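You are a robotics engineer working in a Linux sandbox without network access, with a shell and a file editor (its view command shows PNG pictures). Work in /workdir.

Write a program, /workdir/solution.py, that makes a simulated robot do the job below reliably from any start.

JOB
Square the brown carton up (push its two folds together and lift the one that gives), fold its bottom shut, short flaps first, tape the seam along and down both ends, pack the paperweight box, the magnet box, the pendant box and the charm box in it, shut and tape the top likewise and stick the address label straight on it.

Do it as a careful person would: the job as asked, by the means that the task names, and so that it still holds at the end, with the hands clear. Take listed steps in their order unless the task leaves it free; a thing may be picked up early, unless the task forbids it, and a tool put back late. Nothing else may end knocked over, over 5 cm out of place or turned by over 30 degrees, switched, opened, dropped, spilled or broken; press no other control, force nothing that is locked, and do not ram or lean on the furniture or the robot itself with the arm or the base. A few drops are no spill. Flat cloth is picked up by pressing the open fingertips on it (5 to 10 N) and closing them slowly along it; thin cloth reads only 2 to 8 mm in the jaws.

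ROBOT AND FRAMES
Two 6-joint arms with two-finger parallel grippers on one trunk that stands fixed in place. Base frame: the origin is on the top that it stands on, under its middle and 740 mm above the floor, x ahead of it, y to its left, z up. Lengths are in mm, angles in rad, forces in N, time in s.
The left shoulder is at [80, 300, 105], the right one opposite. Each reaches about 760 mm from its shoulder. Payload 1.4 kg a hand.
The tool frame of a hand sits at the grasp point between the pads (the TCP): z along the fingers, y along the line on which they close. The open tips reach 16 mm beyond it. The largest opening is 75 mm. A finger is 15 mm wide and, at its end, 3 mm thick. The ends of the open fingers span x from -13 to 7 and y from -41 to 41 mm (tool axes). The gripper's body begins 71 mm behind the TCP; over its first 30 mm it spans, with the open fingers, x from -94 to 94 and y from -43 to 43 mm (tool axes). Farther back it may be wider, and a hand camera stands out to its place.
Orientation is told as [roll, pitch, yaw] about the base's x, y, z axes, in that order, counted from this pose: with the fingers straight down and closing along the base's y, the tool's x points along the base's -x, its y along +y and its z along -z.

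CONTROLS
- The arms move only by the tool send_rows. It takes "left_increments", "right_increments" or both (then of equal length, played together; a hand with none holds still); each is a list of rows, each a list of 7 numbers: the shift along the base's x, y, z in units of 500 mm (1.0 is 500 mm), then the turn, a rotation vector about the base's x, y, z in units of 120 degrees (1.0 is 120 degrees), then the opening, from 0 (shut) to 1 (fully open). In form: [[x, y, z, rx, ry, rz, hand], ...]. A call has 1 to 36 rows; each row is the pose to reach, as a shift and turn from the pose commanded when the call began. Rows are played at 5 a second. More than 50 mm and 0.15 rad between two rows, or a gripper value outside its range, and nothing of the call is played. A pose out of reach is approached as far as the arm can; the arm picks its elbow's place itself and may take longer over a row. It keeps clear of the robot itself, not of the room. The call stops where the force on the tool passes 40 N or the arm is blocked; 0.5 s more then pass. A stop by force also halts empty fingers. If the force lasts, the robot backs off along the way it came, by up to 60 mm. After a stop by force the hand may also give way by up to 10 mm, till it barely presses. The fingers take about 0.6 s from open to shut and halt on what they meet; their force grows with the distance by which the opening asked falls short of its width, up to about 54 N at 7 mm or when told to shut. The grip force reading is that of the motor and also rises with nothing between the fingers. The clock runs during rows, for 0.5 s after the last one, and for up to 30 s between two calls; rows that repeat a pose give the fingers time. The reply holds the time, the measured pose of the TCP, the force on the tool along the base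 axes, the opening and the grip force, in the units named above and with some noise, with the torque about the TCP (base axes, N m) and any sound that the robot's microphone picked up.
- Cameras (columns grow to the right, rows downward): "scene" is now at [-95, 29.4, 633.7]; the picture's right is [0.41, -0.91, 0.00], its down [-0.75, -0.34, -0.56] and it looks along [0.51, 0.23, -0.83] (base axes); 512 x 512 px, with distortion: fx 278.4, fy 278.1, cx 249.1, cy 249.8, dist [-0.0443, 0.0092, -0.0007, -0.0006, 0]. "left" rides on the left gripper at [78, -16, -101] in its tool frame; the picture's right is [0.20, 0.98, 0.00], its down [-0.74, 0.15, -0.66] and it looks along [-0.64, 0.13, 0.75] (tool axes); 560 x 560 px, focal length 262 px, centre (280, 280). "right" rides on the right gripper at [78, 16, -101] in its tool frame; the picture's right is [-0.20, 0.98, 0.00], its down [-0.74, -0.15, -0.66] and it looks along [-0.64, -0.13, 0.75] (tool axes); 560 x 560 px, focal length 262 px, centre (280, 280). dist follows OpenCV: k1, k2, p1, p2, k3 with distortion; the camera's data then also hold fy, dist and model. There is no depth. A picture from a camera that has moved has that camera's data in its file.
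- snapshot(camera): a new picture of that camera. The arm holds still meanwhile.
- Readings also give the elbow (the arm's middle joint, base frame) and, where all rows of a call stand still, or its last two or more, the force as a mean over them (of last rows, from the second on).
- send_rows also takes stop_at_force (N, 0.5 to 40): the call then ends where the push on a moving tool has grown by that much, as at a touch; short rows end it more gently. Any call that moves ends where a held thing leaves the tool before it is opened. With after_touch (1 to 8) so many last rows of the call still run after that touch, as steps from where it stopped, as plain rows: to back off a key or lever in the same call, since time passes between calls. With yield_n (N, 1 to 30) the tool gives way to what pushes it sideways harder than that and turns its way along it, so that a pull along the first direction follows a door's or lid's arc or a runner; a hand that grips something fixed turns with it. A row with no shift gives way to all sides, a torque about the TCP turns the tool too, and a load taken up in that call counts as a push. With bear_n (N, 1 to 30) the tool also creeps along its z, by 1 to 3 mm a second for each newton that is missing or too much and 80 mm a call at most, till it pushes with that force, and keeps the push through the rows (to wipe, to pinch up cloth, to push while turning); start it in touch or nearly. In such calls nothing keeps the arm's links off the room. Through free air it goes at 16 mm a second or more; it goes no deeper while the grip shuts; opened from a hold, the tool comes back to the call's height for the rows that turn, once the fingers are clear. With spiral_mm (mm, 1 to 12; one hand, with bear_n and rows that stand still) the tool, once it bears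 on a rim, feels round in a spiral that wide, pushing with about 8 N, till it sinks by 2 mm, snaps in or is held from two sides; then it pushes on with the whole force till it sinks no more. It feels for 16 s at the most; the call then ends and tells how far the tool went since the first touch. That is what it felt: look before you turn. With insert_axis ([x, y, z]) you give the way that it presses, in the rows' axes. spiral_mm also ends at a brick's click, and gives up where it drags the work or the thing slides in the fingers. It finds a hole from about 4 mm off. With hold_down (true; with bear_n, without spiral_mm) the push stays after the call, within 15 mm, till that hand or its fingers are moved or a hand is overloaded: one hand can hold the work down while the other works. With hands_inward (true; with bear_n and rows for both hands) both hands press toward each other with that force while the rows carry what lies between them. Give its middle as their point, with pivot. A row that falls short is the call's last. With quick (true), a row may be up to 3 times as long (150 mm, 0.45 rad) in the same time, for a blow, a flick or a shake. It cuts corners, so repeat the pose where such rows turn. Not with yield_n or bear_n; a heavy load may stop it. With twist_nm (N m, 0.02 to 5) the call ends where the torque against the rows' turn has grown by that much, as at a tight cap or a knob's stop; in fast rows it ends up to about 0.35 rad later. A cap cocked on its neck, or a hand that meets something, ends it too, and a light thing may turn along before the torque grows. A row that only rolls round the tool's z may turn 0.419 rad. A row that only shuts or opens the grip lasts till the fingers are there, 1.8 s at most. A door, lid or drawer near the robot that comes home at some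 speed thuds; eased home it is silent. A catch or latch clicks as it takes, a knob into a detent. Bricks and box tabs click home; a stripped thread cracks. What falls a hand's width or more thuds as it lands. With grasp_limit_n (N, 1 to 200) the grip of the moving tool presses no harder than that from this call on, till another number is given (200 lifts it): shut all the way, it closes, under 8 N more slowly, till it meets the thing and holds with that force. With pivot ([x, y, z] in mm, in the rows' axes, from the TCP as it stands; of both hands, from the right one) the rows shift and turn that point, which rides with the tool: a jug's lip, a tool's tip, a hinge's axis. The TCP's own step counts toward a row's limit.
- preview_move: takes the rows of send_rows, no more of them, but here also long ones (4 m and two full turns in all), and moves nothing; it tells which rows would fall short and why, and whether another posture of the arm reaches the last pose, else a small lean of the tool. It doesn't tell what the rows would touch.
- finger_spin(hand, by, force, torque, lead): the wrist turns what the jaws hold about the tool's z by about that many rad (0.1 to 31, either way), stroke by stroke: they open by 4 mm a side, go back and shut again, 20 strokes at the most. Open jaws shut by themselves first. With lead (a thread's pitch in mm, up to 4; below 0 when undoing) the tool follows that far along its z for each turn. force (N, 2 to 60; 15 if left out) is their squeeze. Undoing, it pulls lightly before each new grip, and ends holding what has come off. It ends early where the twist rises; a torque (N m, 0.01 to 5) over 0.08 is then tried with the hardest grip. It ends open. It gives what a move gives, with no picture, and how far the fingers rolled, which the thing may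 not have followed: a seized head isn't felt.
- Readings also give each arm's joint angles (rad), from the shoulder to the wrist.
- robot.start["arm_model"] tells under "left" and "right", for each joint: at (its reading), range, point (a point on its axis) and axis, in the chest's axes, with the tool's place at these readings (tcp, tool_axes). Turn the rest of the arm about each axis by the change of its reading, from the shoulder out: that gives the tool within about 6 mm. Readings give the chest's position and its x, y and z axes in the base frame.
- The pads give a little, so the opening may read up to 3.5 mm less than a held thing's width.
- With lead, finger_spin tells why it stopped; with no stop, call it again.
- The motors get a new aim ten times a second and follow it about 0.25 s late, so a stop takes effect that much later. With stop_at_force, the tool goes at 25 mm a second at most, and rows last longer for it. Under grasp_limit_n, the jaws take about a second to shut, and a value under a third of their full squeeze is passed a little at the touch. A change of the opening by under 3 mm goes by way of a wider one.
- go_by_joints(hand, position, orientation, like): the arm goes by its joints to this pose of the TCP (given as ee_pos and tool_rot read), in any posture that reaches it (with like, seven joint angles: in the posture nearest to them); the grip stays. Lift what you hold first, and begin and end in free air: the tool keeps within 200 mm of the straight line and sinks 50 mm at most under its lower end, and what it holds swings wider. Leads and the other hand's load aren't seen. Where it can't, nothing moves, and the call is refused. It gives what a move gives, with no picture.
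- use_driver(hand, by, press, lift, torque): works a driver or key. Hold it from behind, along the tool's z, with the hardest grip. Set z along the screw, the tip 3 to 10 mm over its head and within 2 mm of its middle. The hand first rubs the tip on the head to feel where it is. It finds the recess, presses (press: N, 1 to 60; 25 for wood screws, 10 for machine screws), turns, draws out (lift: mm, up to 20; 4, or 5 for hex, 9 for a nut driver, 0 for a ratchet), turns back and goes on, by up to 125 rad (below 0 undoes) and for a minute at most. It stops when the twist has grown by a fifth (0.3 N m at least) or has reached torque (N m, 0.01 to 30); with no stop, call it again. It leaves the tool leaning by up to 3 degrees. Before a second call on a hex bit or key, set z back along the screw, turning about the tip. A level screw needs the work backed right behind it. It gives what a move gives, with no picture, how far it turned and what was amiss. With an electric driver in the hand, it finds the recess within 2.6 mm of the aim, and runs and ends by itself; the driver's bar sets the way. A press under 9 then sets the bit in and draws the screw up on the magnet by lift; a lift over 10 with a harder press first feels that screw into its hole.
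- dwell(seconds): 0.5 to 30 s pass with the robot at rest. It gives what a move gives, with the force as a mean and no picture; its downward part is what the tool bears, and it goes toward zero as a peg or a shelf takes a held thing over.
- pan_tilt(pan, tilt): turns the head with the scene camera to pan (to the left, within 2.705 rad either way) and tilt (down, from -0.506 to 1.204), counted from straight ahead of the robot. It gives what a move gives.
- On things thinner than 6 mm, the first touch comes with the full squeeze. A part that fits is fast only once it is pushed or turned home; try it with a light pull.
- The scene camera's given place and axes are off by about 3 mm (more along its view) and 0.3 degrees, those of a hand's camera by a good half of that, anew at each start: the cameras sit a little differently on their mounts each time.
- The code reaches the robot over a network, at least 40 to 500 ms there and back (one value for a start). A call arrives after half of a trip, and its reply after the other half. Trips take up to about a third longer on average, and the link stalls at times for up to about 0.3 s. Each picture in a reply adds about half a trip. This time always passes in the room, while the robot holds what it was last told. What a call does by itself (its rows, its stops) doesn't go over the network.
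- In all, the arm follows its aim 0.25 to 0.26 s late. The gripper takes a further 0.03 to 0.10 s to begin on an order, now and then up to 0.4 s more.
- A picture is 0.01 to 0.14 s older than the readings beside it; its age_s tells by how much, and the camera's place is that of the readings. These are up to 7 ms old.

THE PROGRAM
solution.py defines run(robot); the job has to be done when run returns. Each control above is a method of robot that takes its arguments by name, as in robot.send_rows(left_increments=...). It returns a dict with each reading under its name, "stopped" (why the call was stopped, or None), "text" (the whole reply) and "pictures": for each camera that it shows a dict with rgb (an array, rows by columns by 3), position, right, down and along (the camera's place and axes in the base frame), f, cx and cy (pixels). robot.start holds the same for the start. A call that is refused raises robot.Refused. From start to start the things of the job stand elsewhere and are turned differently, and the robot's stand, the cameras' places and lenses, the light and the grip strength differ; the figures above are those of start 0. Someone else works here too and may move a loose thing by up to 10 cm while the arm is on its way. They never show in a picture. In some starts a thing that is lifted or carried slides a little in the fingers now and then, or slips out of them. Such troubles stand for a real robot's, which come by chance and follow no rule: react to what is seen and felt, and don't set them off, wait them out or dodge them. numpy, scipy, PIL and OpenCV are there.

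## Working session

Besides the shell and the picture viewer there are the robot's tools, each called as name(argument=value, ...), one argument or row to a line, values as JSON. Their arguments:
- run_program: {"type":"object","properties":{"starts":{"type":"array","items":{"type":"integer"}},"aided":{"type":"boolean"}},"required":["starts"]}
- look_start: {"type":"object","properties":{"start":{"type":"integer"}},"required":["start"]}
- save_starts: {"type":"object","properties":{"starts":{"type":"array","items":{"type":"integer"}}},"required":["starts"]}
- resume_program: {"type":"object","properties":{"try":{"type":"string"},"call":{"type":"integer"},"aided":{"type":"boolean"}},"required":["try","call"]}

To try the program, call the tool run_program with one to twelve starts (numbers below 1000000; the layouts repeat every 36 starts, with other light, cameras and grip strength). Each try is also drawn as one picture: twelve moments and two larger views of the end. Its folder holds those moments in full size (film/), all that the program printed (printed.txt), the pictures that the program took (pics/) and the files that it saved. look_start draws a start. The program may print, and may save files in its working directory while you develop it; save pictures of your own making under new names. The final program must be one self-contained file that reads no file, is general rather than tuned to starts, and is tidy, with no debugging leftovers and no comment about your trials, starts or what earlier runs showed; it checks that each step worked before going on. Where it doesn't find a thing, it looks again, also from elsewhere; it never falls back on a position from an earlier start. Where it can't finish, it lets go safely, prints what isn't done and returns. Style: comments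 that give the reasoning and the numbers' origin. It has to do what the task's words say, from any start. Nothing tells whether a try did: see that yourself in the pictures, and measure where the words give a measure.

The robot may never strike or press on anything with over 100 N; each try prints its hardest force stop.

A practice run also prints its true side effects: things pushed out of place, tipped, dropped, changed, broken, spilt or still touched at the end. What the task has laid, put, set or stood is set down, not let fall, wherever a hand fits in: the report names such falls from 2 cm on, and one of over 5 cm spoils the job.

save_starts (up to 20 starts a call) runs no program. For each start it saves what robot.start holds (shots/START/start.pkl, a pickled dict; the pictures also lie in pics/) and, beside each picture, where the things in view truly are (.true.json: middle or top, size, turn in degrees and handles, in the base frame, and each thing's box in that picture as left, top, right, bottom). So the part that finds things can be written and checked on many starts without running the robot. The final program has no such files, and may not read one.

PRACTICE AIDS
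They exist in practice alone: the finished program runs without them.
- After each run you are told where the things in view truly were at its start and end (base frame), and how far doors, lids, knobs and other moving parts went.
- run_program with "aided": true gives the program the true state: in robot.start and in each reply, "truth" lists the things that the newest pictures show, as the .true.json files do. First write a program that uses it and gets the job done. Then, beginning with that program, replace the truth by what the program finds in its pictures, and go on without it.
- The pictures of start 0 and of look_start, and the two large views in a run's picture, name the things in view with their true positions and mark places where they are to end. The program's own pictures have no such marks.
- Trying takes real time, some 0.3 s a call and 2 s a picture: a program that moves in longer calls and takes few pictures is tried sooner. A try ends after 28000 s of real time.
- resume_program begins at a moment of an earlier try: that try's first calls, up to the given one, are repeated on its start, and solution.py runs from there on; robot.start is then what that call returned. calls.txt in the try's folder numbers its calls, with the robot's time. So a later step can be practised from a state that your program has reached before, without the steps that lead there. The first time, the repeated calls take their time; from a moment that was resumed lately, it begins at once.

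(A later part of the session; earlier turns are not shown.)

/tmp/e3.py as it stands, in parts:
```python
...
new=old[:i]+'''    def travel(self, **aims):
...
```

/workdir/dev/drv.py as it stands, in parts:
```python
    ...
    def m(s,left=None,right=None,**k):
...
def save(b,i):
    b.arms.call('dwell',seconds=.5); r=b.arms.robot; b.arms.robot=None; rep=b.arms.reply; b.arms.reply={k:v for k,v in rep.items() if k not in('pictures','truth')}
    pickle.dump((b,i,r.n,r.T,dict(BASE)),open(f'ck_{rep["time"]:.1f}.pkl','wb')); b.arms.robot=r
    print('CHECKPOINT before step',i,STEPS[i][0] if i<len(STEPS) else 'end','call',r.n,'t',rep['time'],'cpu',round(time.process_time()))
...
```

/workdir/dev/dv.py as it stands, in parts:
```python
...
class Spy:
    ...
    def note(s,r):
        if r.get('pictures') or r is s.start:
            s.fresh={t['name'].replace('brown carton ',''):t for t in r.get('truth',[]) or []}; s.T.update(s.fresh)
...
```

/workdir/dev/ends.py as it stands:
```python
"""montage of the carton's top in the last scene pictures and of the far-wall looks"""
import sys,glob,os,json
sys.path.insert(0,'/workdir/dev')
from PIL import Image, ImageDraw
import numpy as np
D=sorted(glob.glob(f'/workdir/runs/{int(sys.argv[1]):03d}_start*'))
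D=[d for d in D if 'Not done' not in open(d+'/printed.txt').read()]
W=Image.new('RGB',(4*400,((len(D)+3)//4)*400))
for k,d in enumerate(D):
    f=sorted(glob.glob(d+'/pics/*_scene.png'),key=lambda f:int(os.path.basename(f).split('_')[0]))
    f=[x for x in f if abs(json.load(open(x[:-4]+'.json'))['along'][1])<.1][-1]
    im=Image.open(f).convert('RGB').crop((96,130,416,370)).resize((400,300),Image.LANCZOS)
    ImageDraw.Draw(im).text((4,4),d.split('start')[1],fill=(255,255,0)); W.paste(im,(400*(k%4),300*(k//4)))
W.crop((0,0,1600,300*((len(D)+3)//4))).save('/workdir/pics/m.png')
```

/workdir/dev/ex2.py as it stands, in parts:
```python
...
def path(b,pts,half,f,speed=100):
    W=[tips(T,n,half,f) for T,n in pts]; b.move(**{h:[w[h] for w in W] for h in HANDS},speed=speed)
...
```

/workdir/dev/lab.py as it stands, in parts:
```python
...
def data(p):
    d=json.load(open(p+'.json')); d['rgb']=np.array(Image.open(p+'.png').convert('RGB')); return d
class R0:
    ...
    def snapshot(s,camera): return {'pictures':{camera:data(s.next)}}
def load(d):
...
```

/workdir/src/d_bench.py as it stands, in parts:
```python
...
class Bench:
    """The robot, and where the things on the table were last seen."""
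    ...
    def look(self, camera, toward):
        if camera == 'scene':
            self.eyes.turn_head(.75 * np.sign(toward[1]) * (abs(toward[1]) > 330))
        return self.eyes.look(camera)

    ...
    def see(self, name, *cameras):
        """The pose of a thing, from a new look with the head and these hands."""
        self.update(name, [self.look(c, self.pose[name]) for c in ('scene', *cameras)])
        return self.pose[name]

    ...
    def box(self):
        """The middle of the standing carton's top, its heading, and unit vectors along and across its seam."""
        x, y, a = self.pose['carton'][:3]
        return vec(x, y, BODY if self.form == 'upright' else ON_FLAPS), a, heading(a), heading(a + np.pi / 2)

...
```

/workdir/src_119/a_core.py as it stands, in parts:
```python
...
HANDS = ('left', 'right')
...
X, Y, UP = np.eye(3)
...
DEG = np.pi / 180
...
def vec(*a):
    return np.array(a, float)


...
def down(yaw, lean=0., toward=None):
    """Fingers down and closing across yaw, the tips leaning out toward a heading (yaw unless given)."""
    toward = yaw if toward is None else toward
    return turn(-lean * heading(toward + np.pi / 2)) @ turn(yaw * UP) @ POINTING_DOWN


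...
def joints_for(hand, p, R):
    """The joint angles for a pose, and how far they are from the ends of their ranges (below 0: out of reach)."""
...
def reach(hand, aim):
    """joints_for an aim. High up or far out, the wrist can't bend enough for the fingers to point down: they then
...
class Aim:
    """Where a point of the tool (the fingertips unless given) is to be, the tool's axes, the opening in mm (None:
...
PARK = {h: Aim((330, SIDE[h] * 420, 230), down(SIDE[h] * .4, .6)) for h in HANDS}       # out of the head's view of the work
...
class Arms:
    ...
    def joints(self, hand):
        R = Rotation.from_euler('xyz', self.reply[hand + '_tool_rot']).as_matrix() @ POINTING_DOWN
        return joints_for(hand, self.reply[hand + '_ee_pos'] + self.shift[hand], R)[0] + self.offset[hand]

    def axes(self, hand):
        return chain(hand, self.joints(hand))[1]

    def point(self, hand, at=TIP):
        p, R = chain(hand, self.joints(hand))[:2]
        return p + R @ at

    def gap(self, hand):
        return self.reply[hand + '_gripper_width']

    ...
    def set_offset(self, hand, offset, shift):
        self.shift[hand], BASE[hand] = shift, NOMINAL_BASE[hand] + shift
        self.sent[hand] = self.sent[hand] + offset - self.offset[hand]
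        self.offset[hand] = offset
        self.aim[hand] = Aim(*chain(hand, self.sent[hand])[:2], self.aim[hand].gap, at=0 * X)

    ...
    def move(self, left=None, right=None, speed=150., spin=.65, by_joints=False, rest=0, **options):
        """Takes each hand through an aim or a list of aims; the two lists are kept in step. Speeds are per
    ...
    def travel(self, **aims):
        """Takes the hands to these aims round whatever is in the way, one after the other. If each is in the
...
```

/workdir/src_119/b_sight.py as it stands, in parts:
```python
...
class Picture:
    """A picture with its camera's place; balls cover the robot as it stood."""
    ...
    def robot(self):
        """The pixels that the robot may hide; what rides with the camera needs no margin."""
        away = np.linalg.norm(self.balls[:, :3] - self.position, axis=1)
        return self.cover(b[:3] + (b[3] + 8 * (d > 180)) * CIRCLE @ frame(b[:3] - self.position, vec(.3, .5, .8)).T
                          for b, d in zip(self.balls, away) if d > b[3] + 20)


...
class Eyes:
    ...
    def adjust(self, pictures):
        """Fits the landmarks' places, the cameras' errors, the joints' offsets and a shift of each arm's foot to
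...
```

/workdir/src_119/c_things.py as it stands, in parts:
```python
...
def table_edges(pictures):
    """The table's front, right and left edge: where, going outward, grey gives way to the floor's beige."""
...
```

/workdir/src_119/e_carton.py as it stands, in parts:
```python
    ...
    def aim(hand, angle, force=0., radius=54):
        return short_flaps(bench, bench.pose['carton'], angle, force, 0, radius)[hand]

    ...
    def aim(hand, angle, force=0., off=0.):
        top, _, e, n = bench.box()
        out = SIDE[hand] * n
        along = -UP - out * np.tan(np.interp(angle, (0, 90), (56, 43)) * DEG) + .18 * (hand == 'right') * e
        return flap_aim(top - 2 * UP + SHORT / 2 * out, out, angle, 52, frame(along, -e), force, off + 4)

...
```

```bash
cd /workdir && python dev/ends.py 119 && python - <<'E'
import glob,os,json,numpy as np
from PIL import Image, ImageDraw
W=Image.new('RGB',(1600,1200))
for r,s in enumerate((5086,5283,5245)):
    d=f'runs/119_start{s}'
    F=sorted(glob.glob(d+'/pics/*.png'),key=lambda f:int(os.path.basename(f).split('_')[0]))
    print(s,[os.path.basename(f)[:-4] for f in F[-40:]])
E
sed -n 348,464p src/f_tools.py
```

```text
5086 ['470_scene', '472_scene', '473_left', '477_scene', '478_left', '488_scene', '493_left', '494_scene', '515_left', '516_scene', '526_scene', '527_left', '528_scene', '529_scene', '530_scene', '532_left', '535_scene', '538_scene', '539_left', '550_scene', '555_scene', '556_scene', '574_scene', '575_scene', '576_scene', '583_scene', '587_scene', '589_scene', '591_scene', '592_scene', '594_scene', '595_left', '599_scene', '600_left', '605_left', '607_scene', '616_scene', '617_left', '618_scene', '619_scene']
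5283 ['456_left', '457_scene', '478_left', '479_scene', '489_scene', '490_left', '492_scene', '493_scene', '494_scene', '496_left', '499_scene', '503_scene', '504_left', '517_scene', '522_scene', '523_scene', '542_scene', '543_scene', '544_scene', '551_scene', '552_scene', '556_scene', '557_right', '564_scene', '566_scene', '570_scene', '572_scene', '574_scene', '577_scene', '578_left', '580_scene', '581_left', '585_scene', '586_left', '591_left', '592_scene', '600_scene', '601_left', '602_scene', '603_scene']
5245 ['390_scene', '393_scene', '398_scene', '402_scene', '405_scene', '415_scene', '424_scene', '430_scene', '433_scene', '434_left', '438_scene', '439_left', '450_scene', '455_left', '456_scene', '477_left', '478_scene', '488_scene', '489_left', '491_scene', '492_scene', '493_scene', '495_left', '498_scene', '502_scene', '503_left', '516_scene', '521_scene', '522_scene', '541_scene', '542_scene', '543_scene', '550_scene', '551_scene', '555_scene', '556_right', '563_scene', '565_scene', '566_scene', '567_scene']
# ---------------------------------------------------------------- the label

def label_grip(pose, side, z, pitch, gap, x=47, y=18):
    """The jaws, one above the other, reach 20 mm over a side of the label's free end, with their straight flank
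    toward the rest of it. The fingers point down by pitch degrees."""
    along = np.cos(pitch * DEG) * heading(pose[2] + side * np.pi / 2) - np.sin(pitch * DEG) * UP
    return Aim(at(pose, x, -side * y, z), frame(along, -heading(pose[2])), gap)


def over_carton(bench, side, z, gap=0, x=45):
    """The left hand holding the label z mm over the middle of the carton's top, along the seam. The fingers are as
    level as the elbow's range allows."""
    top, a, _, _ = bench.box()
    pose = *top[:2], a + np.pi * (side > 0)
    pitch = next((p for p in (3, 9) if reach('left', label_grip(pose, side, top[2] + 22, p, 0, 85, 15))[1] > .03), 15)
    return label_grip(pose, side, top[2] + z, pitch, gap, x, 15)


def hanging_label(bench, side):
    """Where the head's camera sees the label that hangs from the left hand. From the pinched corner it droops by
    about 0.25 rad along its length, and by the pose's last number across."""
    top, a, _, _ = bench.box()
    z = bench.arms.point('left')[2]

    def shape(pose):
        return [np.array([at(pose, x * np.cos(.25), y * np.cos(pose[3]), z + (x - 47) * np.sin(.25) - (side * y + 22) * np.sin(pose[3]))
                          for x in (-LABEL_LENGTH / 2, LABEL_LENGTH / 2) for y in (-LABEL_WIDTH / 2, LABEL_WIDTH / 2)])]

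    pose, overlap = fit(bench.look_at_load('left', 'scene'), 'white', shape, vec(*top[:2], a + np.pi * (side > 0), .25), (1, 1, .02, .04))
    check(overlap > .6, 'the label is not in the hand')
    return pose


def take_label(bench):
    """Pinches the label from whichever side suits the arm, lifts it off the feeder and brings it over the carton."""
    arms = bench.arms

    def cost(side, pitch):
        grip = label_grip(bench.pose['label'], side, FEEDER_TOP + 2, pitch, 30)
        aims = (grip, grip.but(-15 * grip.R[:, 0]), grip.but(-15 * grip.R[:, 0] + 50 * UP).back(45), grip.but(100 * UP),
                over_carton(bench, side, 22))
        return pitch + arms.crowding(*({'left': aim} for aim in aims), touching=('label', 'carton'), alone=True)

    for _ in range(3):
        before = bench.pose['label'].copy()
        side, pitch = min(((s, p) for s in (1, -1) for p in (22, 30, 38, 14)), key=lambda option: cost(*option))
        arms.travel(right=PARK['right'], left=label_grip(before, side, FEEDER_TOP + 2, pitch, 30, 62).back(45).but(50 * UP))
        pose = bench.see('label', 'left').copy()
        if norm((pose - before) * vec(1, 1, 100)) < 20:
            break
    grip = label_grip(pose, side, FEEDER_TOP + 2, pitch, 30)
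    extra = arms.settle(left=grip.but(15 * heading(pose[2])).back(40))['left']
    arms.move(left=grip.but(15 * heading(pose[2]) + extra * UP), speed=60)
    arms.settle(left=grip.but(extra * UP), speed=50)
    arms.grip('left', 0)
    homeward = -heading(bearing('left', grip.p))
    arms.move(left=[arms.aim['left'].but(shift) for shift in (25 * UP, 90 * UP, 140 * UP + 40 * homeward)], speed=50)
    arms.held['left'] = np.array([(30, 0, 36, 40), (60, 0, 36, 50)], float)
    bench.carrying, bench.label_side = ('left', 'label', pose, grip.but(gap=0)), side
    arms.travel(left=over_carton(bench, side, 100))
    try:
        hanging_label(bench, side)
    except Trouble:
        bench.release()
        raise
    del bench.pose['label']         # its block stays, for the feeder


def label_press(bench, x, height=0):
    """The right fingers on the label, x mm from the middle away from the end by which it was held, or above that."""
    top, a, e, _ = bench.box()
    return Aim(top + bench.label_side * x * e + height * UP, down(a + np.pi / 2, 25 * DEG), 30, -7 * UP * (height == 0), vec(7, 0, 16))


def lay_label(bench):
    """Lines the label up by sight and lowers it. The right hand presses its far end on before the left lets go."""
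    arms, side = bench.arms, bench.label_side
    top, a, _, _ = bench.box()
    aim = over_carton(bench, side, 55)
    arms.travel(right=PARK['right'], left=aim.but(45 * UP))
    extra = arms.settle(left=aim)['left']
    bench.confirm(['carton'], within=12)
    pose = hanging_label(bench, side)
    straighten = turn(wrap(a - pose[2], np.pi) * UP)

    def straight(aim):
        return aim.but(p=top * LEVEL + straighten @ (aim.p + extra - at(pose)), R=straighten @ aim.R)

    arms.move(left=[straight(aim), straight(over_carton(bench, side, 26))], speed=40)
    arms.held['left'] = NO_BALLS
    arms.travel(right=label_press(bench, 35, 50))
    arms.move(right=label_press(bench, 35), speed=50, rest=3)
    arms.grip('left', 14)
    bench.release()
    arms.move(left=[straight(over_carton(bench, side, 22, 14, 85)), over_carton(bench, side, 100, 14, 85).back(20)], speed=40)
    arms.move(right=[label_press(bench, 35, 18), label_press(bench, 35, 50)])


def stick_label(bench):
    arms = bench.arms
    bench.see('carton')
    if 'label' in bench.pose:
        take_label(bench)
    if bench.carrying:
        lay_label(bench)
    arms.travel(left=PARK['left'], right=label_press(bench, 12, 50))
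    for x in (12, -14, -40):
        arms.move(right=[label_press(bench, x, 18), label_press(bench, x)], speed=70, rest=2)
        arms.move(right=label_press(bench, x, 18))
    arms.move(right=label_press(bench, -40, 70))
    arms.travel(**PARK)
    bench.see('carton')
    top, a, _, _ = bench.box()
    pose, overlap = fit([bench.look('scene', top)], 'white', lambda pose: label_shape(pose, BODY), vec(*top[:2], a), (1, 1, .02))
    check(overlap > .6 and abs(pose[2] - a) < 10 * DEG, 'the label is not straight on the carton')
```

View /workdir/pics/m.png

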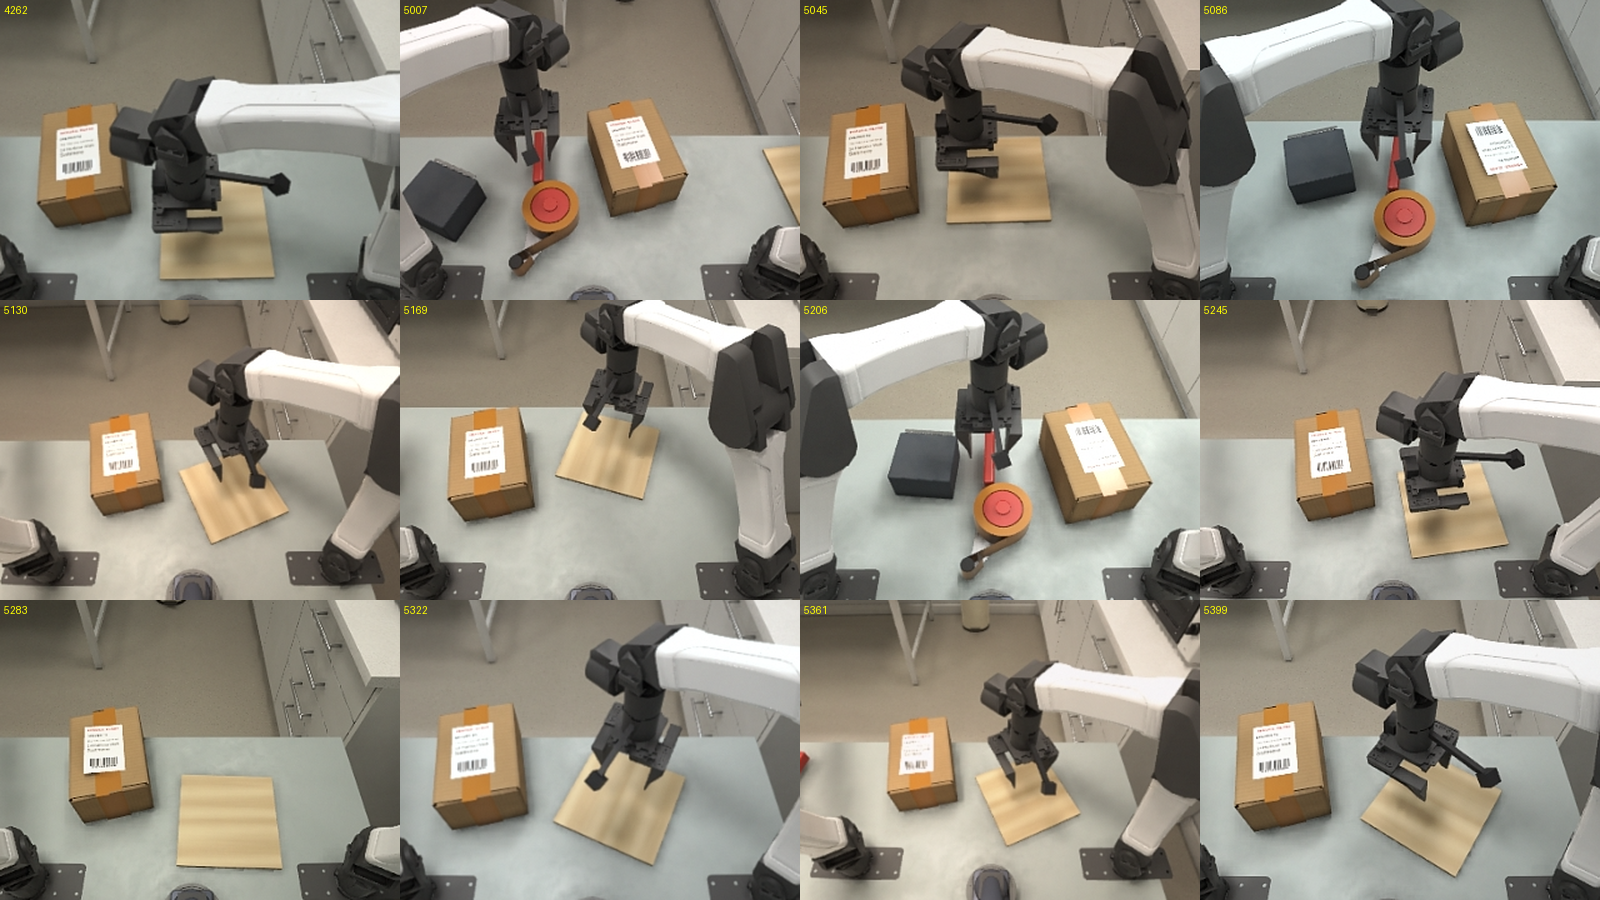

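```bash
cd /workdir && cat > dev/lz.py <<'E'
import sys,glob,os,json,numpy as np
from PIL import Image, ImageDraw
def crop(f,P,half=45,size=320):
    j=json.load(open(f[:-4]+'.json')); d=np.array(P)-j['position']; z=d@j['along']
    u=j['cx']+j['f']*(d@j['right'])/z; v=j['cy']+j['f']*(d@j['down'])/z
    im=Image.open(f).convert('RGB').crop((int(u-half),int(v-half),int(u+half),int(v+half))).resize((size,size),Image.LANCZOS)
    ImageDraw.Draw(im).text((4,4),f.split('start')[1].replace('/pics',''),fill=(255,255,0)); return im
if __name__=='__main__':
    W=Image.new('RGB',(1600,960))
    for r,(s,fs,P) in enumerate(((5086,['550','555','556','575','576'],(290,-30,110)),(5283,['517','522','523','543','544'],(290,-30,110)),(5245,['516','521','522','542','543'],(290,-30,110)))):
        for k,f in enumerate(fs): W.paste(crop(f'runs/119_start{s}/pics/{f}_scene.png',P,55),(320*k,320*r))
    W.save('pics/m.png')
E
python dev/lz.py; ls runs/119_start5283/film; grep -h "" runs/119_start5283/calls.txt | sed -n 480,520p | tr '\n' ';'
```

```text
00_0s.png
01_234s.png
02_446s.png
03_531s.png
04_667s.png
05_778s.png
06_826s.png
07_885s.png
08_913s.png
09_922s.png
10_943s.png
11_947s.png
480 813.1 s send_rows;481 816.6 s send_rows;482 819.9 s send_rows;483 822.8 s send_rows;484 824.5 s send_rows;485 826.2 s pan_tilt;486 826.5 s snapshot;487 827.5 s send_rows;488 828.5 s send_rows;489 829.8 s send_rows;490 830.7 s send_rows;491 830.9 s snapshot;492 831.3 s snapshot;493 833.6 s send_rows;494 837.5 s send_rows;495 840.4 s send_rows;496 842.1 s send_rows;497 846.2 s send_rows;498 847.8 s send_rows;499 849.3 s send_rows;500 853.9 s send_rows;501 854.8 s send_rows;502 857.1 s send_rows;503 858.2 s send_rows;504 860.3 s send_rows;505 861.4 s send_rows;506 863.5 s send_rows;507 864.6 s send_rows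;508 865.7 s send_rows;509 866.7 s send_rows;510 870.6 s send_rows;511 870.8 s snapshot;512 871.2 s snapshot;513 871.5 s snapshot;514 872.7 s send_rows;515 876.6 s send_rows;516 878.7 s send_rows;517 881.8 s send_rows;518 882.8 s send_rows;519 884.5 s send_rows;520 884.7 s snapshot;
```

View /workdir/pics/m.png

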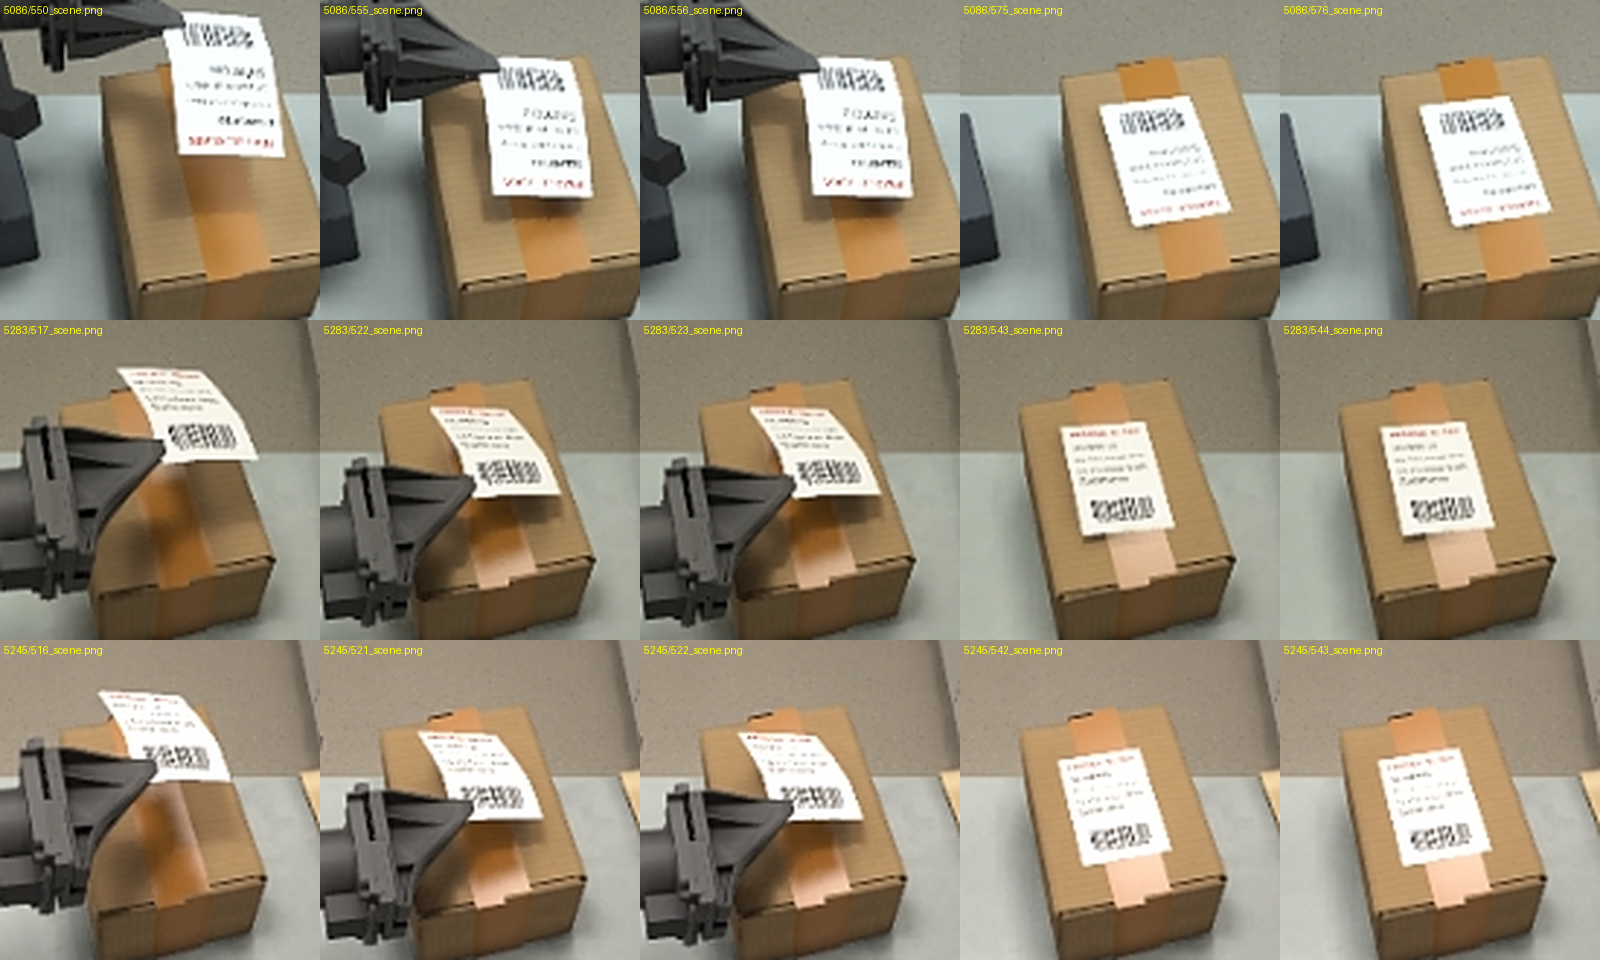

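```bash
cd /workdir && sed -n 70,110p dev/drv.py; python - <<'E'
import sys; sys.path.insert(0,'dev')
from PIL import Image, ImageDraw
from lz import crop
W=Image.new('RGB',(1600,800))
for k,f in enumerate(['5283/pics/557_right','5283/pics/578_left','5086/pics/595_left','5086/pics/617_left']):
    W.paste(Image.open(f'runs/119_start{f}.png').convert('RGB').resize((400,400)),(400*k,0))
for k,(f,P) in enumerate([('5283/pics/574_scene',(291,173,105)),('5283/pics/603_scene',(291,173,105)),('5086/pics/592_scene',(300,-190,105)),('5086/pics/619_scene',(300,-190,105))]):
    W.paste(crop(f'runs/119_start{f}.png',P,40,400),(400*k,400))
W.save('pics/m.png')
E
grep -n "^class Aim" -A32 src/a_core.py; grep -n "^def down" -A8 src/a_core.py; grep -n "^TIP" src/a_core.py
```

```text
    b.arms.call('dwell',seconds=.5); r=b.arms.robot; b.arms.robot=None; rep=b.arms.reply; b.arms.reply={k:v for k,v in rep.items() if k not in('pictures','truth')}
    pickle.dump((b,i,r.n,r.T,dict(BASE)),open(f'ck_{rep["time"]:.1f}.pkl','wb')); b.arms.robot=r
    print('CHECKPOINT before step',i,STEPS[i][0] if i<len(STEPS) else 'end','call',r.n,'t',rep['time'],'cpu',round(time.process_time()))
def upgrade(b):
    """old checkpoints lack newer attributes"""
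    if not hasattr(b.arms,'chance'): b.arms.chance=np.random.default_rng(0)
    if not hasattr(b,'tries'): b.tries=0
    if not hasattr(b,'gun_fell'): b.gun_fell=None
    if isinstance(b.packed,list): b.packed=dict(zip(b.packed,SLOTS))
    if not hasattr(b,'label_side'): b.label_side=None
    if not hasattr(b,'maybe'): b.maybe=[]
    if not hasattr(b.arms,'margin'): b.arms.margin=25
    if not hasattr(b.arms,'table'): b.arms.table=getattr(b.eyes,'table',None) or b.table
    if not hasattr(b.eyes,'samples'):
        b.eyes.table=b.table; b.eyes.samples={c:np.zeros((0,3)) for c in b.eyes.error}
        front,right,_=b.table
        for name, gap, height in (('counter', 28, 160), ('oven', 150, 425)): b.arms.blocks[name] = plain_block((front + gap + 312, right - gap - 300), 0, 600, 600, height)
def load(robot):
    t=robot.start['time']; C=[]
    for f in sorted(glob.glob('/workdir/runs/*/ck_*.pkl'),reverse=True):
        try: tt=float(os.path.basename(f)[3:-4])
        except ValueError: continue
        if abs(tt-t)<1.5:
            c=pickle.load(open(f,'rb')); C.append((abs(tt-t)+sum(norm(vec(*c[0].arms.reply[h+'_ee_pos'])-robot.start[h+'_ee_pos']) for h in HANDS),f,c))
    d,f,(b,i,n,T,base)=min(C,key=lambda c:round(c[0],1)); print('resumed',f,d); BASE.update(base)
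    b.arms.robot=Spy(robot,n,T); upgrade(b)
    return b,i
def drive(robot,upto=99,retry=False,extra=None):
    sys.stdout=open('log.txt','w',buffering=1); instrument()
    b,first=load(robot) if robot.start['time']>1 else (Bench(Spy(robot)),0)
    BENCH.append(b)
    if upto<0: upto=first-upto
    try:
        if extra: return extra(b)
        if retry:
            def wrapped(i,f):
                def g(b):
                    if i>first and i not in seen: save(b,i)
                    seen.add(i); print('==== STEP',i,STEPS[i][0])
                    try: f(b)
                    except Exception: print('FAILED',failure()); raise
155:class Aim:
156-    """Where a point of the tool (the fingertips unless given) is to be, the tool's axes, the opening in mm (None:
157-    as it is) and the force with which that point is to push there."""
158-
159-    def __init__(self, p, R, gap=None, push=(0, 0, 0), at=TIP):
160-        self.p, self.R, self.gap, self.push, self.at = np.array(p, float), R, gap, np.array(push, float), at
161-
162-    def but(self, shift=0., **changes):
163-        a = Aim(self.p + shift, self.R, self.gap, self.push, self.at)
164-        a.__dict__.update(changes)
165-        return a
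166-
167-    def back(self, by):
168-        """The same, drawn back along the fingers and not pushing."""
169-        return self.but(-by * self.R[:, 2], push=np.zeros(3))
170-
171-
172-PARK = {h: Aim((330, SIDE[h] * 420, 230), down(SIDE[h] * .4, .6)) for h in HANDS}       # out of the head's view of the work
173-AHEAD = {h: Aim((400, SIDE[h] * 290, 150), down(0, .2)) for h in HANDS}                 # and of what lies beside it
174-
175-# Balls (x, y, z, radius) that cover a finger and the rest of the hand, in the tool frame, and the camera's mast.
176-# The sizes are those of the robot's own parts as its cameras show them.
177-FINGER_BALLS = np.array([(-2, 2, 7, 9), (-8, 3, -12, 15), (-18, 4, -38, 24), (-55, 2, -47, 19), (-80, 2, -54, 13)], float)
178-HAND_BALLS = np.array([(x, y, -77, 24) for x in (-10, -44, -77) for y in (-25, 25)]
179-                      + [(-44, 0, -120, 34), (-44, 0, -166, 36), (25, 0, -118, 12), (52, 0, -113, 17)], float)
180-CAMERA_BALL = {'left': vec(86, -17, -111, 26), 'right': vec(86, 17, -111, 26)}
181-MAST_BALLS = np.array([(0, 0, 30, 52), (0, 0, 90, 48), (-130, 0, 640, 90)]
182-                      + [(-160 * t, 0, 130 + 490 * t, 24) for t in np.linspace(0, 1, 14)])
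183-NO_BALLS = np.zeros((0, 4))
184-ARM_BALLS = 16      # the last balls of Arms.balls: from the wrist's motor back to the foot
185-
186-
187-def gaps_between(A, B):
76:def down(yaw, lean=0., toward=None):
77-    """Fingers down and closing across yaw, the tips leaning out toward a heading (yaw unless given)."""
78-    toward = yaw if toward is None else toward
79-    return turn(-lean * heading(toward + np.pi / 2)) @ turn(yaw * UP) @ POINTING_DOWN
80-
81-
82-def slab(middle, yaw, length, width, z0, z1):
83-    """The corners of an upright box."""
84-    corners = np.array([(x * length / 2, y * width / 2, z) for x in (-1, 1) for y in (-1, 1) for z in (z0, z1)])
98:TIP = vec(0, 0, 16)                                 # the fingertips in the tool frame
```

View /workdir/pics/m.png

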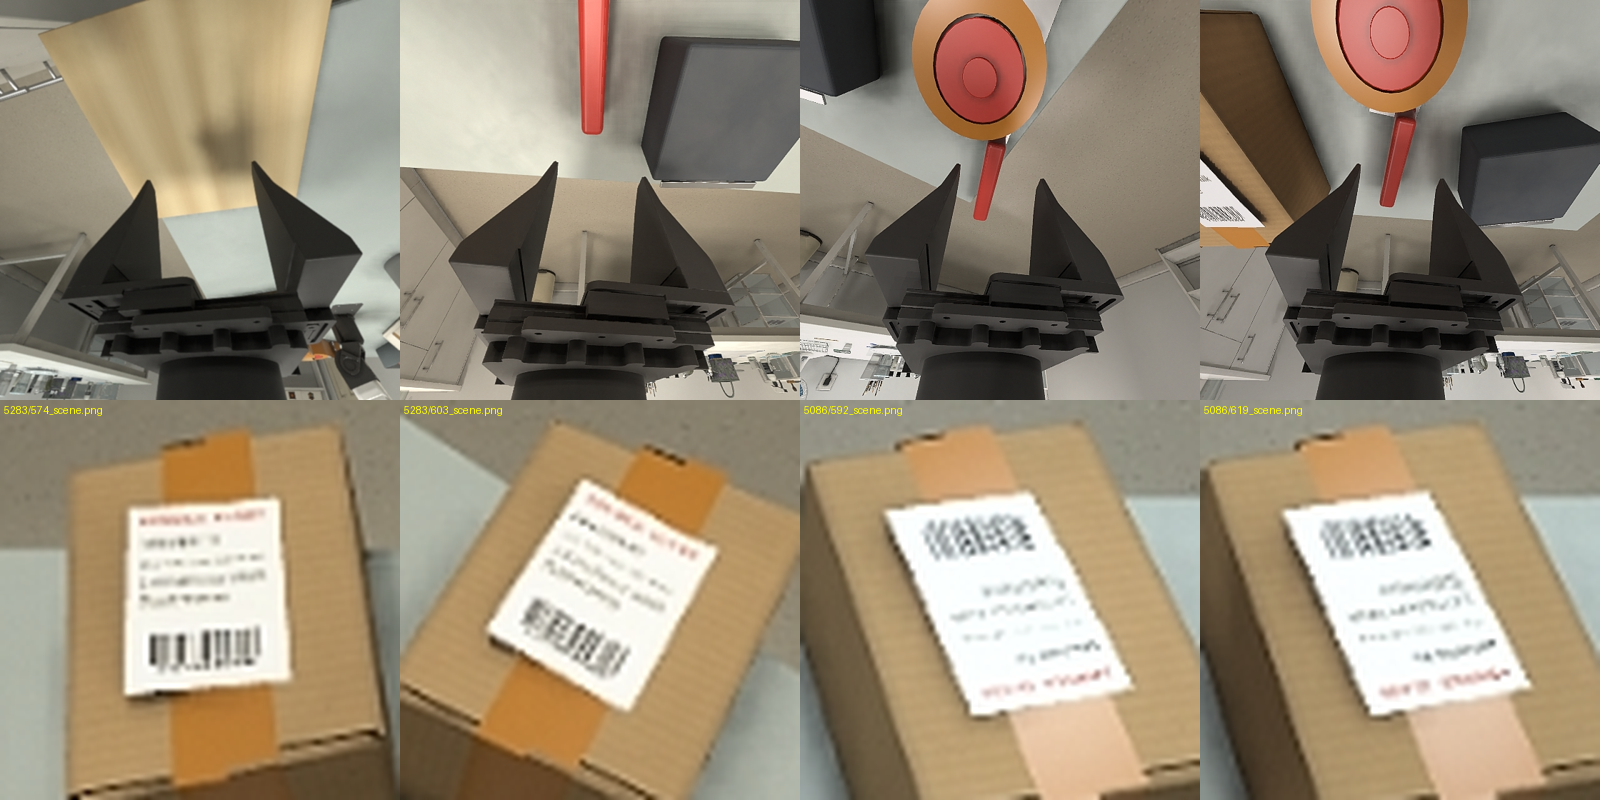

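```bash
cd /workdir && cat > dev/cal.py <<'E'
"""rebuild a run's calibration offline from its saved pictures"""
from lab import *
def calibrate(d):
    r=R0(); b=Bench(r); Q={h:b.arms.joints(h) for h in HANDS}; b.arms.joints=lambda h:Q[h]
    def setq(h,f):
        P=Picture(h,data(f),None); R=P.axes@b.eyes.mount[h][1].T; Q[h]=joints_for(h,P.position-R@b.eyes.mount[h][0],R)[0]
    for h in HANDS: setq(h,d+'/pics/000_'+h); b.arms.home[h]=Q[h].copy()
    F=sorted(glob.glob(d+'/pics/*.png'),key=lambda f:int(os.path.basename(f).split('_')[0]))[3:]; P=[]
    for i,f in enumerate(F):
        c=f[:-4].split('_')[-1]
        if i==3:
            for h in HANDS: Q[h]=reach(h,PARK[h])[0]
        if i==6: b.arms.table=table_edges(P)
        if i>=6 and c=='scene': break
        if c!='scene': setq(c,f[:-4])
        r.next=f[:-4]; P.append(b.eyes.look(c))
    b.eyes.adjust(P); print(len(P),b.arms.table,{h:(b.arms.offset[h]/DEG).round(1) for h in HANDS})
    return dict(table=b.arms.table,offset=b.arms.offset,shift=b.arms.shift,error=b.eyes.error,samples=b.eyes.samples,mount=b.eyes.mount)
if __name__=='__main__':
    for s in sys.argv[1:]: pickle.dump(calibrate(f'/workdir/runs/119_start{s}'),open(f'/workdir/dev/cal{s}.pkl','wb'))
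E
(cd dev && python cal.py 5283 5086); cat > dev/lb.py <<'E'
from dv import *
import dv
def bench(robot,s):
    sys.stdout=open('log.txt','w',buffering=1)
    C=pickle.load(open(f'/workdir/dev/cal{s}.pkl','rb')); r=Spy(robot)
    pics={h:r.snapshot(camera=h)['pictures'][h] for h in HANDS}; r.start=dict(r.dwell(seconds=.5),pictures=pics)
    b=Bench(r); b.arms.table=C['table']; b.eyes.error=C['error']; b.eyes.samples=C['samples']
    for h in HANDS: b.arms.set_offset(h,C['offset'][h],C['shift'][h]); b.arms.aim[h].gap=b.arms.gap(h)
    b.form='upright'; b.note('carton',vec(290,-30,10*DEG,90*DEG,90*DEG,90*DEG,0)); print('carton',b.see('carton'))
    return b
def tell(b,tag):
    b.look('scene',vec(0,0,0)); T=b.arms.robot.fresh; t=T.get('address label',{})
    print(b.arms.robot.n,tag,{k:t.get(k) for k in('centre','yaw','tilt','foot_top_z','size')},[T.get(k,{}).get('now') for k in('back top flap','front top flap')])
def run(robot):
    b=bench(robot,5283); arms=b.arms; b.label_side=-1; tell(b,'start'); print(b.arms.robot.fresh.get('address label'))
    top,a,e,n=b.box()
    def press(x,y,f,h=0,gap=0): return Aim(top+x*e+y*n+h*UP,down(a+np.pi/2,25*DEG),gap,-f*UP*(h==0),vec(7,0,16))
    arms.travel(left=PARK['left'],right=press(0,0,0,50))
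    for f in (7,12,18):
        for x in (35,0,-35):
            arms.move(right=[press(x,27,f,18),press(x,27,f)],speed=70,rest=4); p=arms.point('right',vec(7,0,16))
            arms.move(right=press(x,27,f,18)); print('  pressed',x,f,p)
            tell(b,f'{f} N x {x}')
        arms.move(right=press(-35,-60,0,90)); tell(b,f'after {f} N'); arms.move(right=press(0,0,0,50))
E
cat > solution.py <<'E'
import sys; sys.path.insert(0,'/workdir/dev')
import lb
def run(robot): lb.run(robot)
E
grep -n "^def box_shape" -A16 src/c_things.py; sed -n 455,480p runs/119_start5283/calls.txt | tr '\n' ';'
```

```text
34 (np.int64(405), np.int64(-370), np.int64(930)) {'left': array([ 0.2,  0.5,  0.6, -0.5,  1.2, -0.8]), 'right': array([-0.1,  1.1, -0.2,  0.2, -0.4,  0.1])}
30 (np.int64(450), np.int64(-1000), np.int64(375)) {'left': array([ 0.2,  0.8,  0.6,  2.4,  0.2, -2.1]), 'right': array([ 0.1,  1. , -0.2, -2.1,  0.3, -2.1])}
28:def box_shape(pose, top):
29-    """The upright carton, heading along its seam; then how far the upper flaps are folded (the long ones on the left
30-    and the right, and the short ones), and how far it is out of square."""
31-    parts = [slab((0, 0), 0, 201, 141, 0, top)]         # as they look: the corners are rounded, the flaps cut back
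32-    for s, long_angle in zip((1, -1), pose[3:5]):
33-        parts.append(np.array([(x, s * (70.5 - r * np.sin(long_angle)), top - 2 + r * np.cos(long_angle))
34-                               for x in (-96, 96) for r in (0, 73)]))
35-        parts.append(np.array([(s * (100.5 - r * np.sin(pose[5])), y, top - 5 + r * np.cos(pose[5]))
36-                               for y in (-67, 67) for r in (0, 75)]))
37-    return [at(pose) + part @ np.array([heading(pose[2]), heading(pose[2] + np.pi / 2 + pose[6]), UP]) for part in parts]
38-
39-
40-def good_shape(pose):
41-    """One of the goods; then the height of what it stands on."""
42-    return [slab(pose, pose[2], 54, 54, pose[3], pose[3] + 40)]
43-
44-
455 775.0 s send_rows;456 776.5 s send_rows;457 778.2 s pan_tilt;458 778.4 s snapshot;459 778.7 s snapshot;460 780.5 s pan_tilt;461 780.7 s snapshot;462 781.1 s snapshot;463 781.4 s snapshot;464 786.5 s send_rows;465 786.8 s snapshot;466 791.0 s send_rows;467 794.5 s send_rows;468 794.7 s snapshot;469 795.8 s send_rows;470 798.9 s send_rows;471 800.6 s pan_tilt;472 800.8 s snapshot;473 801.1 s snapshot;474 802.8 s send_rows;475 803.8 s send_rows;476 805.2 s send_rows;477 806.4 s send_rows;478 807.3 s send_rows;479 809.0 s send_rows;480 813.1 s send_rows;
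```

resume_program(
  try="119_start5283",
  call=513,
  aided=true,
)

```text
start 5283: the program ran to its end; ended at 931 s after 44 calls; force stops 0; side effects: order goods was pushed out of place; picture: runs/120_start5283/film.png
truly, at the start (base frame, mm): paperweight box middle [131.0, -116.0, 28.0], turned 1.0 degrees; brown carton inside top [248.0, 231.0, 74.0], turned 92.0 degrees; magnet box middle [231.0, -120.0, 28.0], turned -7.0 degrees; pendant box middle [134.0, -16.0, 28.0], turned -4.0 degrees; charm box middle [234.0, -20.0, 28.0], turned 4.0 degrees; address label middle [312.0, 691.0, 75.0], turned 94.0 degrees; brown carton front bottom flap middle [289.0, 233.0, 2.0], turned to 0.0 degrees (shut 90.0, open 0.0); brown carton back bottom flap middle [284.0, 373.0, 11.0], turned to 0.0 degrees (shut 90.0, open 0.0); brown carton left bottom flap middle [287.0, 202.0, 8.0], turned to 0.0 degrees (shut 90.0, open 0.0); brown carton back wall middle [198.0, 369.0, 11.0], turned to 178.0 degrees (shut 90.0, open 0.0); brown carton left wall middle [204.0, 199.0, 8.0], turned to 2.0 degrees (shut 90.0, open 0.0); brown carton front top flap middle [117.0, 226.0, 2.0], turned to 0.0 degrees (shut 90.0, open 0.0); brown carton left top flap middle [122.0, 196.0, 8.0], turned to 0.0 degrees (shut 90.0, open 0.0); brown carton back top flap middle [111.0, 366.0, 11.0], turned to 0.0 degrees (shut 90.0, open 0.0); goods board middle [182.0, -68.0, 4.0], turned -2.0 degrees; red tape gun middle [165.0, 537.0, 29.0], turned -179.0 degrees
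truly, at the end (base frame, mm): brown carton middle [312.0, -98.0, 52.0], turned -169.0 degrees; address label middle [293.0, -24.0, 109.0], turned -80.0 degrees; brown carton front top flap middle [305.0, -63.0, 103.0], turned to 90.4 degrees (shut 90.0, open 0.0); brown carton back top flap middle [285.0, 7.0, 103.0], turned to 89.6 degrees (shut 90.0, open 0.0); brown carton right top flap middle [230.0, -39.0, 98.0], turned to 91.6 degrees (shut 90.0, open 0.0); brown carton left top flap middle [360.0, -16.0, 99.0], turned to 90.1 degrees (shut 90.0, open 0.0); brown carton back wall middle [278.0, 42.0, 52.0], turned to 92.8 degrees (shut 90.0, open 0.0); brown carton right wall middle [195.0, -48.0, 52.0], turned to 87.2 degrees (shut 90.0, open 0.0); brown carton left wall middle [395.0, -8.0, 52.0], turned to 87.2 degrees (shut 90.0, open 0.0); red tape gun middle [160.0, 543.0, 29.0], turned -177.0 degrees; goods board middle [316.0, -301.0, 4.0], turned -2.0 degrees; label feeder middle [286.0, 689.0, 38.0], turned 94.0 degrees
truly, parts that move: brown carton front bottom flap turns from 90 (shut) to 0 (open) degrees: 0 at the start, -0.1 to 90.4 on the way, 90 at the end; brown carton back bottom flap turns from 90 (shut) to 0 (open) degrees: 0 at the start, -0.7 to 90.3 on the way, 90 at the end; brown carton left bottom flap turns from 90 (shut) to 0 (open) degrees: 0 at the start, 0 to 172 on the way, 89.7 at the end; brown carton back wall turns from 90 (shut) to 0 (open) degrees: 178 at the start, 45 to 178 on the way, 92.8 at the end; brown carton left wall turns from 90 (shut) to 0 (open) degrees: 2 at the start, 2 to 135 on the way, 87.2 at the end; brown carton front top flap turns from 90 (shut) to 0 (open) degrees: 0 at the start, -0.6 to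 90.4 on the way, 90.4 at the end; brown carton left top flap turns from 90 (shut) to 0 (open) degrees: 0 at the start, -1.5 to 130.9 on the way, 90.1 at the end; brown carton back top flap turns from 90 (shut) to 0 (open) degrees: 0 at the start, -1.2 to 90.1 on the way, 89.6 at the end
```

```bash
cd /workdir && cp sol_119.py solution.py; cat runs/120_*/log.txt | cut -c1-420
```

```text
carton [295.3 -27.5   0.2   1.6   1.6   1.6   0. ]
6 start {'centre': [293.0, -24.0, 109.0], 'yaw': -80.0, 'tilt': 8, 'foot_top_z': [105.0, 113.0], 'size': [76.0, 114.0, 0.0]} [89.8, 90.4]
{'name': 'address label', 'centre': [293.0, -24.0, 109.0], 'size': [76.0, 114.0, 0.0], 'yaw': -80.0, 'tilt': 8, 'foot_top_z': [105.0, 113.0]}
  pressed 35 7 [319.9  -3.7 102.1]
11 7 N x 35 {'centre': [293.0, -24.0, 109.0], 'yaw': -80.0, 'tilt': 8, 'foot_top_z': [104.0, 113.0], 'size': [76.0, 114.0, 0.0]} [89.7, 90.4]
  pressed 0 7 [286.8  -9.8 103.8]
14 7 N x 0 {'centre': [293.0, -24.0, 109.0], 'yaw': -80.0, 'tilt': 8, 'foot_top_z': [104.0, 113.0], 'size': [76.0, 114.0, 0.0]} [89.7, 90.4]
  pressed -35 7 [252.7 -16.6 104.2]
17 7 N x -35 {'centre': [293.0, -24.0, 109.0], 'yaw': -80.0, 'tilt': 8, 'foot_top_z': [104.0, 113.0], 'size': [76.0, 114.0, 0.0]} [89.7, 90.4]
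19 after 7 N {'centre': [293.0, -24.0, 109.0], 'yaw': -80.0, 'tilt': 8, 'foot_top_z': [104.0, 113.0], 'size': [76.0, 114.0, 0.0]} [89.7, 90.4]
  pressed 35 12 [319.1  -6.  101.5]
23 12 N x 35 {'centre': [293.0, -24.0, 109.0], 'yaw': -80.0, 'tilt': 8, 'foot_top_z': [104.0, 113.0], 'size': [76.0, 114.0, 0.0]} [89.7, 90.4]
  pressed 0 12 [285.6 -10.1 103.1]
26 12 N x 0 {'centre': [293.0, -24.0, 109.0], 'yaw': -80.0, 'tilt': 8, 'foot_top_z': [104.0, 113.0], 'size': [76.0, 114.0, 0.0]} [89.7, 90.4]
  pressed -35 12 [252.  -19.5 103.1]
29 12 N x -35 {'centre': [293.0, -24.0, 109.0], 'yaw': -80.0, 'tilt': 8, 'foot_top_z': [104.0, 113.0], 'size': [76.0, 114.0, 0.0]} [89.7, 90.4]
31 after 12 N {'centre': [293.0, -24.0, 109.0], 'yaw': -80.0, 'tilt': 8, 'foot_top_z': [104.0, 113.0], 'size': [76.0, 114.0, 0.0]} [89.7, 90.4]
  pressed 35 18 [319.3  -6.8 100.6]
35 18 N x 35 {'centre': [293.0, -24.0, 109.0], 'yaw': -80.0, 'tilt': 8, 'foot_top_z': [104.0, 113.0], 'size': [76.0, 114.0, 0.0]} [89.6, 90.4]
  pressed 0 18 [284.7 -14.2 102.2]
38 18 N x 0 {'centre': [293.0, -24.0, 109.0], 'yaw': -80.0, 'tilt': 7, 'foot_top_z': [104.0, 113.0], 'size': [76.0, 114.0, 0.0]} [89.6, 90.4]
  pressed -35 18 [251.3 -20.4 102.4]
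41 18 N x -35 {'centre': [293.0, -24.0, 109.0], 'yaw': -80.0, 'tilt': 7, 'foot_top_z': [104.0, 113.0], 'size': [76.0, 114.0, 0.0]} [89.6, 90.4]
43 after 18 N {'centre': [293.0, -24.0, 109.0], 'yaw': -80.0, 'tilt': 7, 'foot_top_z': [104.0, 113.0], 'size': [76.0, 114.0, 0.0]} [89.6, 90.4]
```

```bash
cd /workdir; cmp solution.py sol_119.py && echo "solution.py is the run-119 file"; wc -l solution.py
```

```text
solution.py is the run-119 file
2206 solution.py
```

```bash
cd /workdir && python - <<'E'
import glob,os,json
from PIL import Image, ImageDraw
d='runs/119_start5361'
n=lambda f:int(os.path.basename(f).split('_')[0])
F=[f for f in sorted(glob.glob(d+'/pics/*.png'),key=n) if 295<n(f)<490]
S=[f for f in F if f.endswith('right.png')][::2]+[f for f in F if f.endswith('scene.png') and n(f)>425][::2]
S=sorted(S,key=n)[:15]
W=Image.new('RGB',(1600,960))
for k,f in enumerate(S):
    im=Image.open(f).convert('RGB')
    if 'scene' in f: im=im.crop((140,130,420,410))
    im=im.resize((320,320)); ImageDraw.Draw(im).text((4,4),os.path.basename(f),fill=(255,255,0)); W.paste(im,(320*(k%5),320*(k//5)))
W.save('pics/m.png')
E
```

```text
(no output)
```

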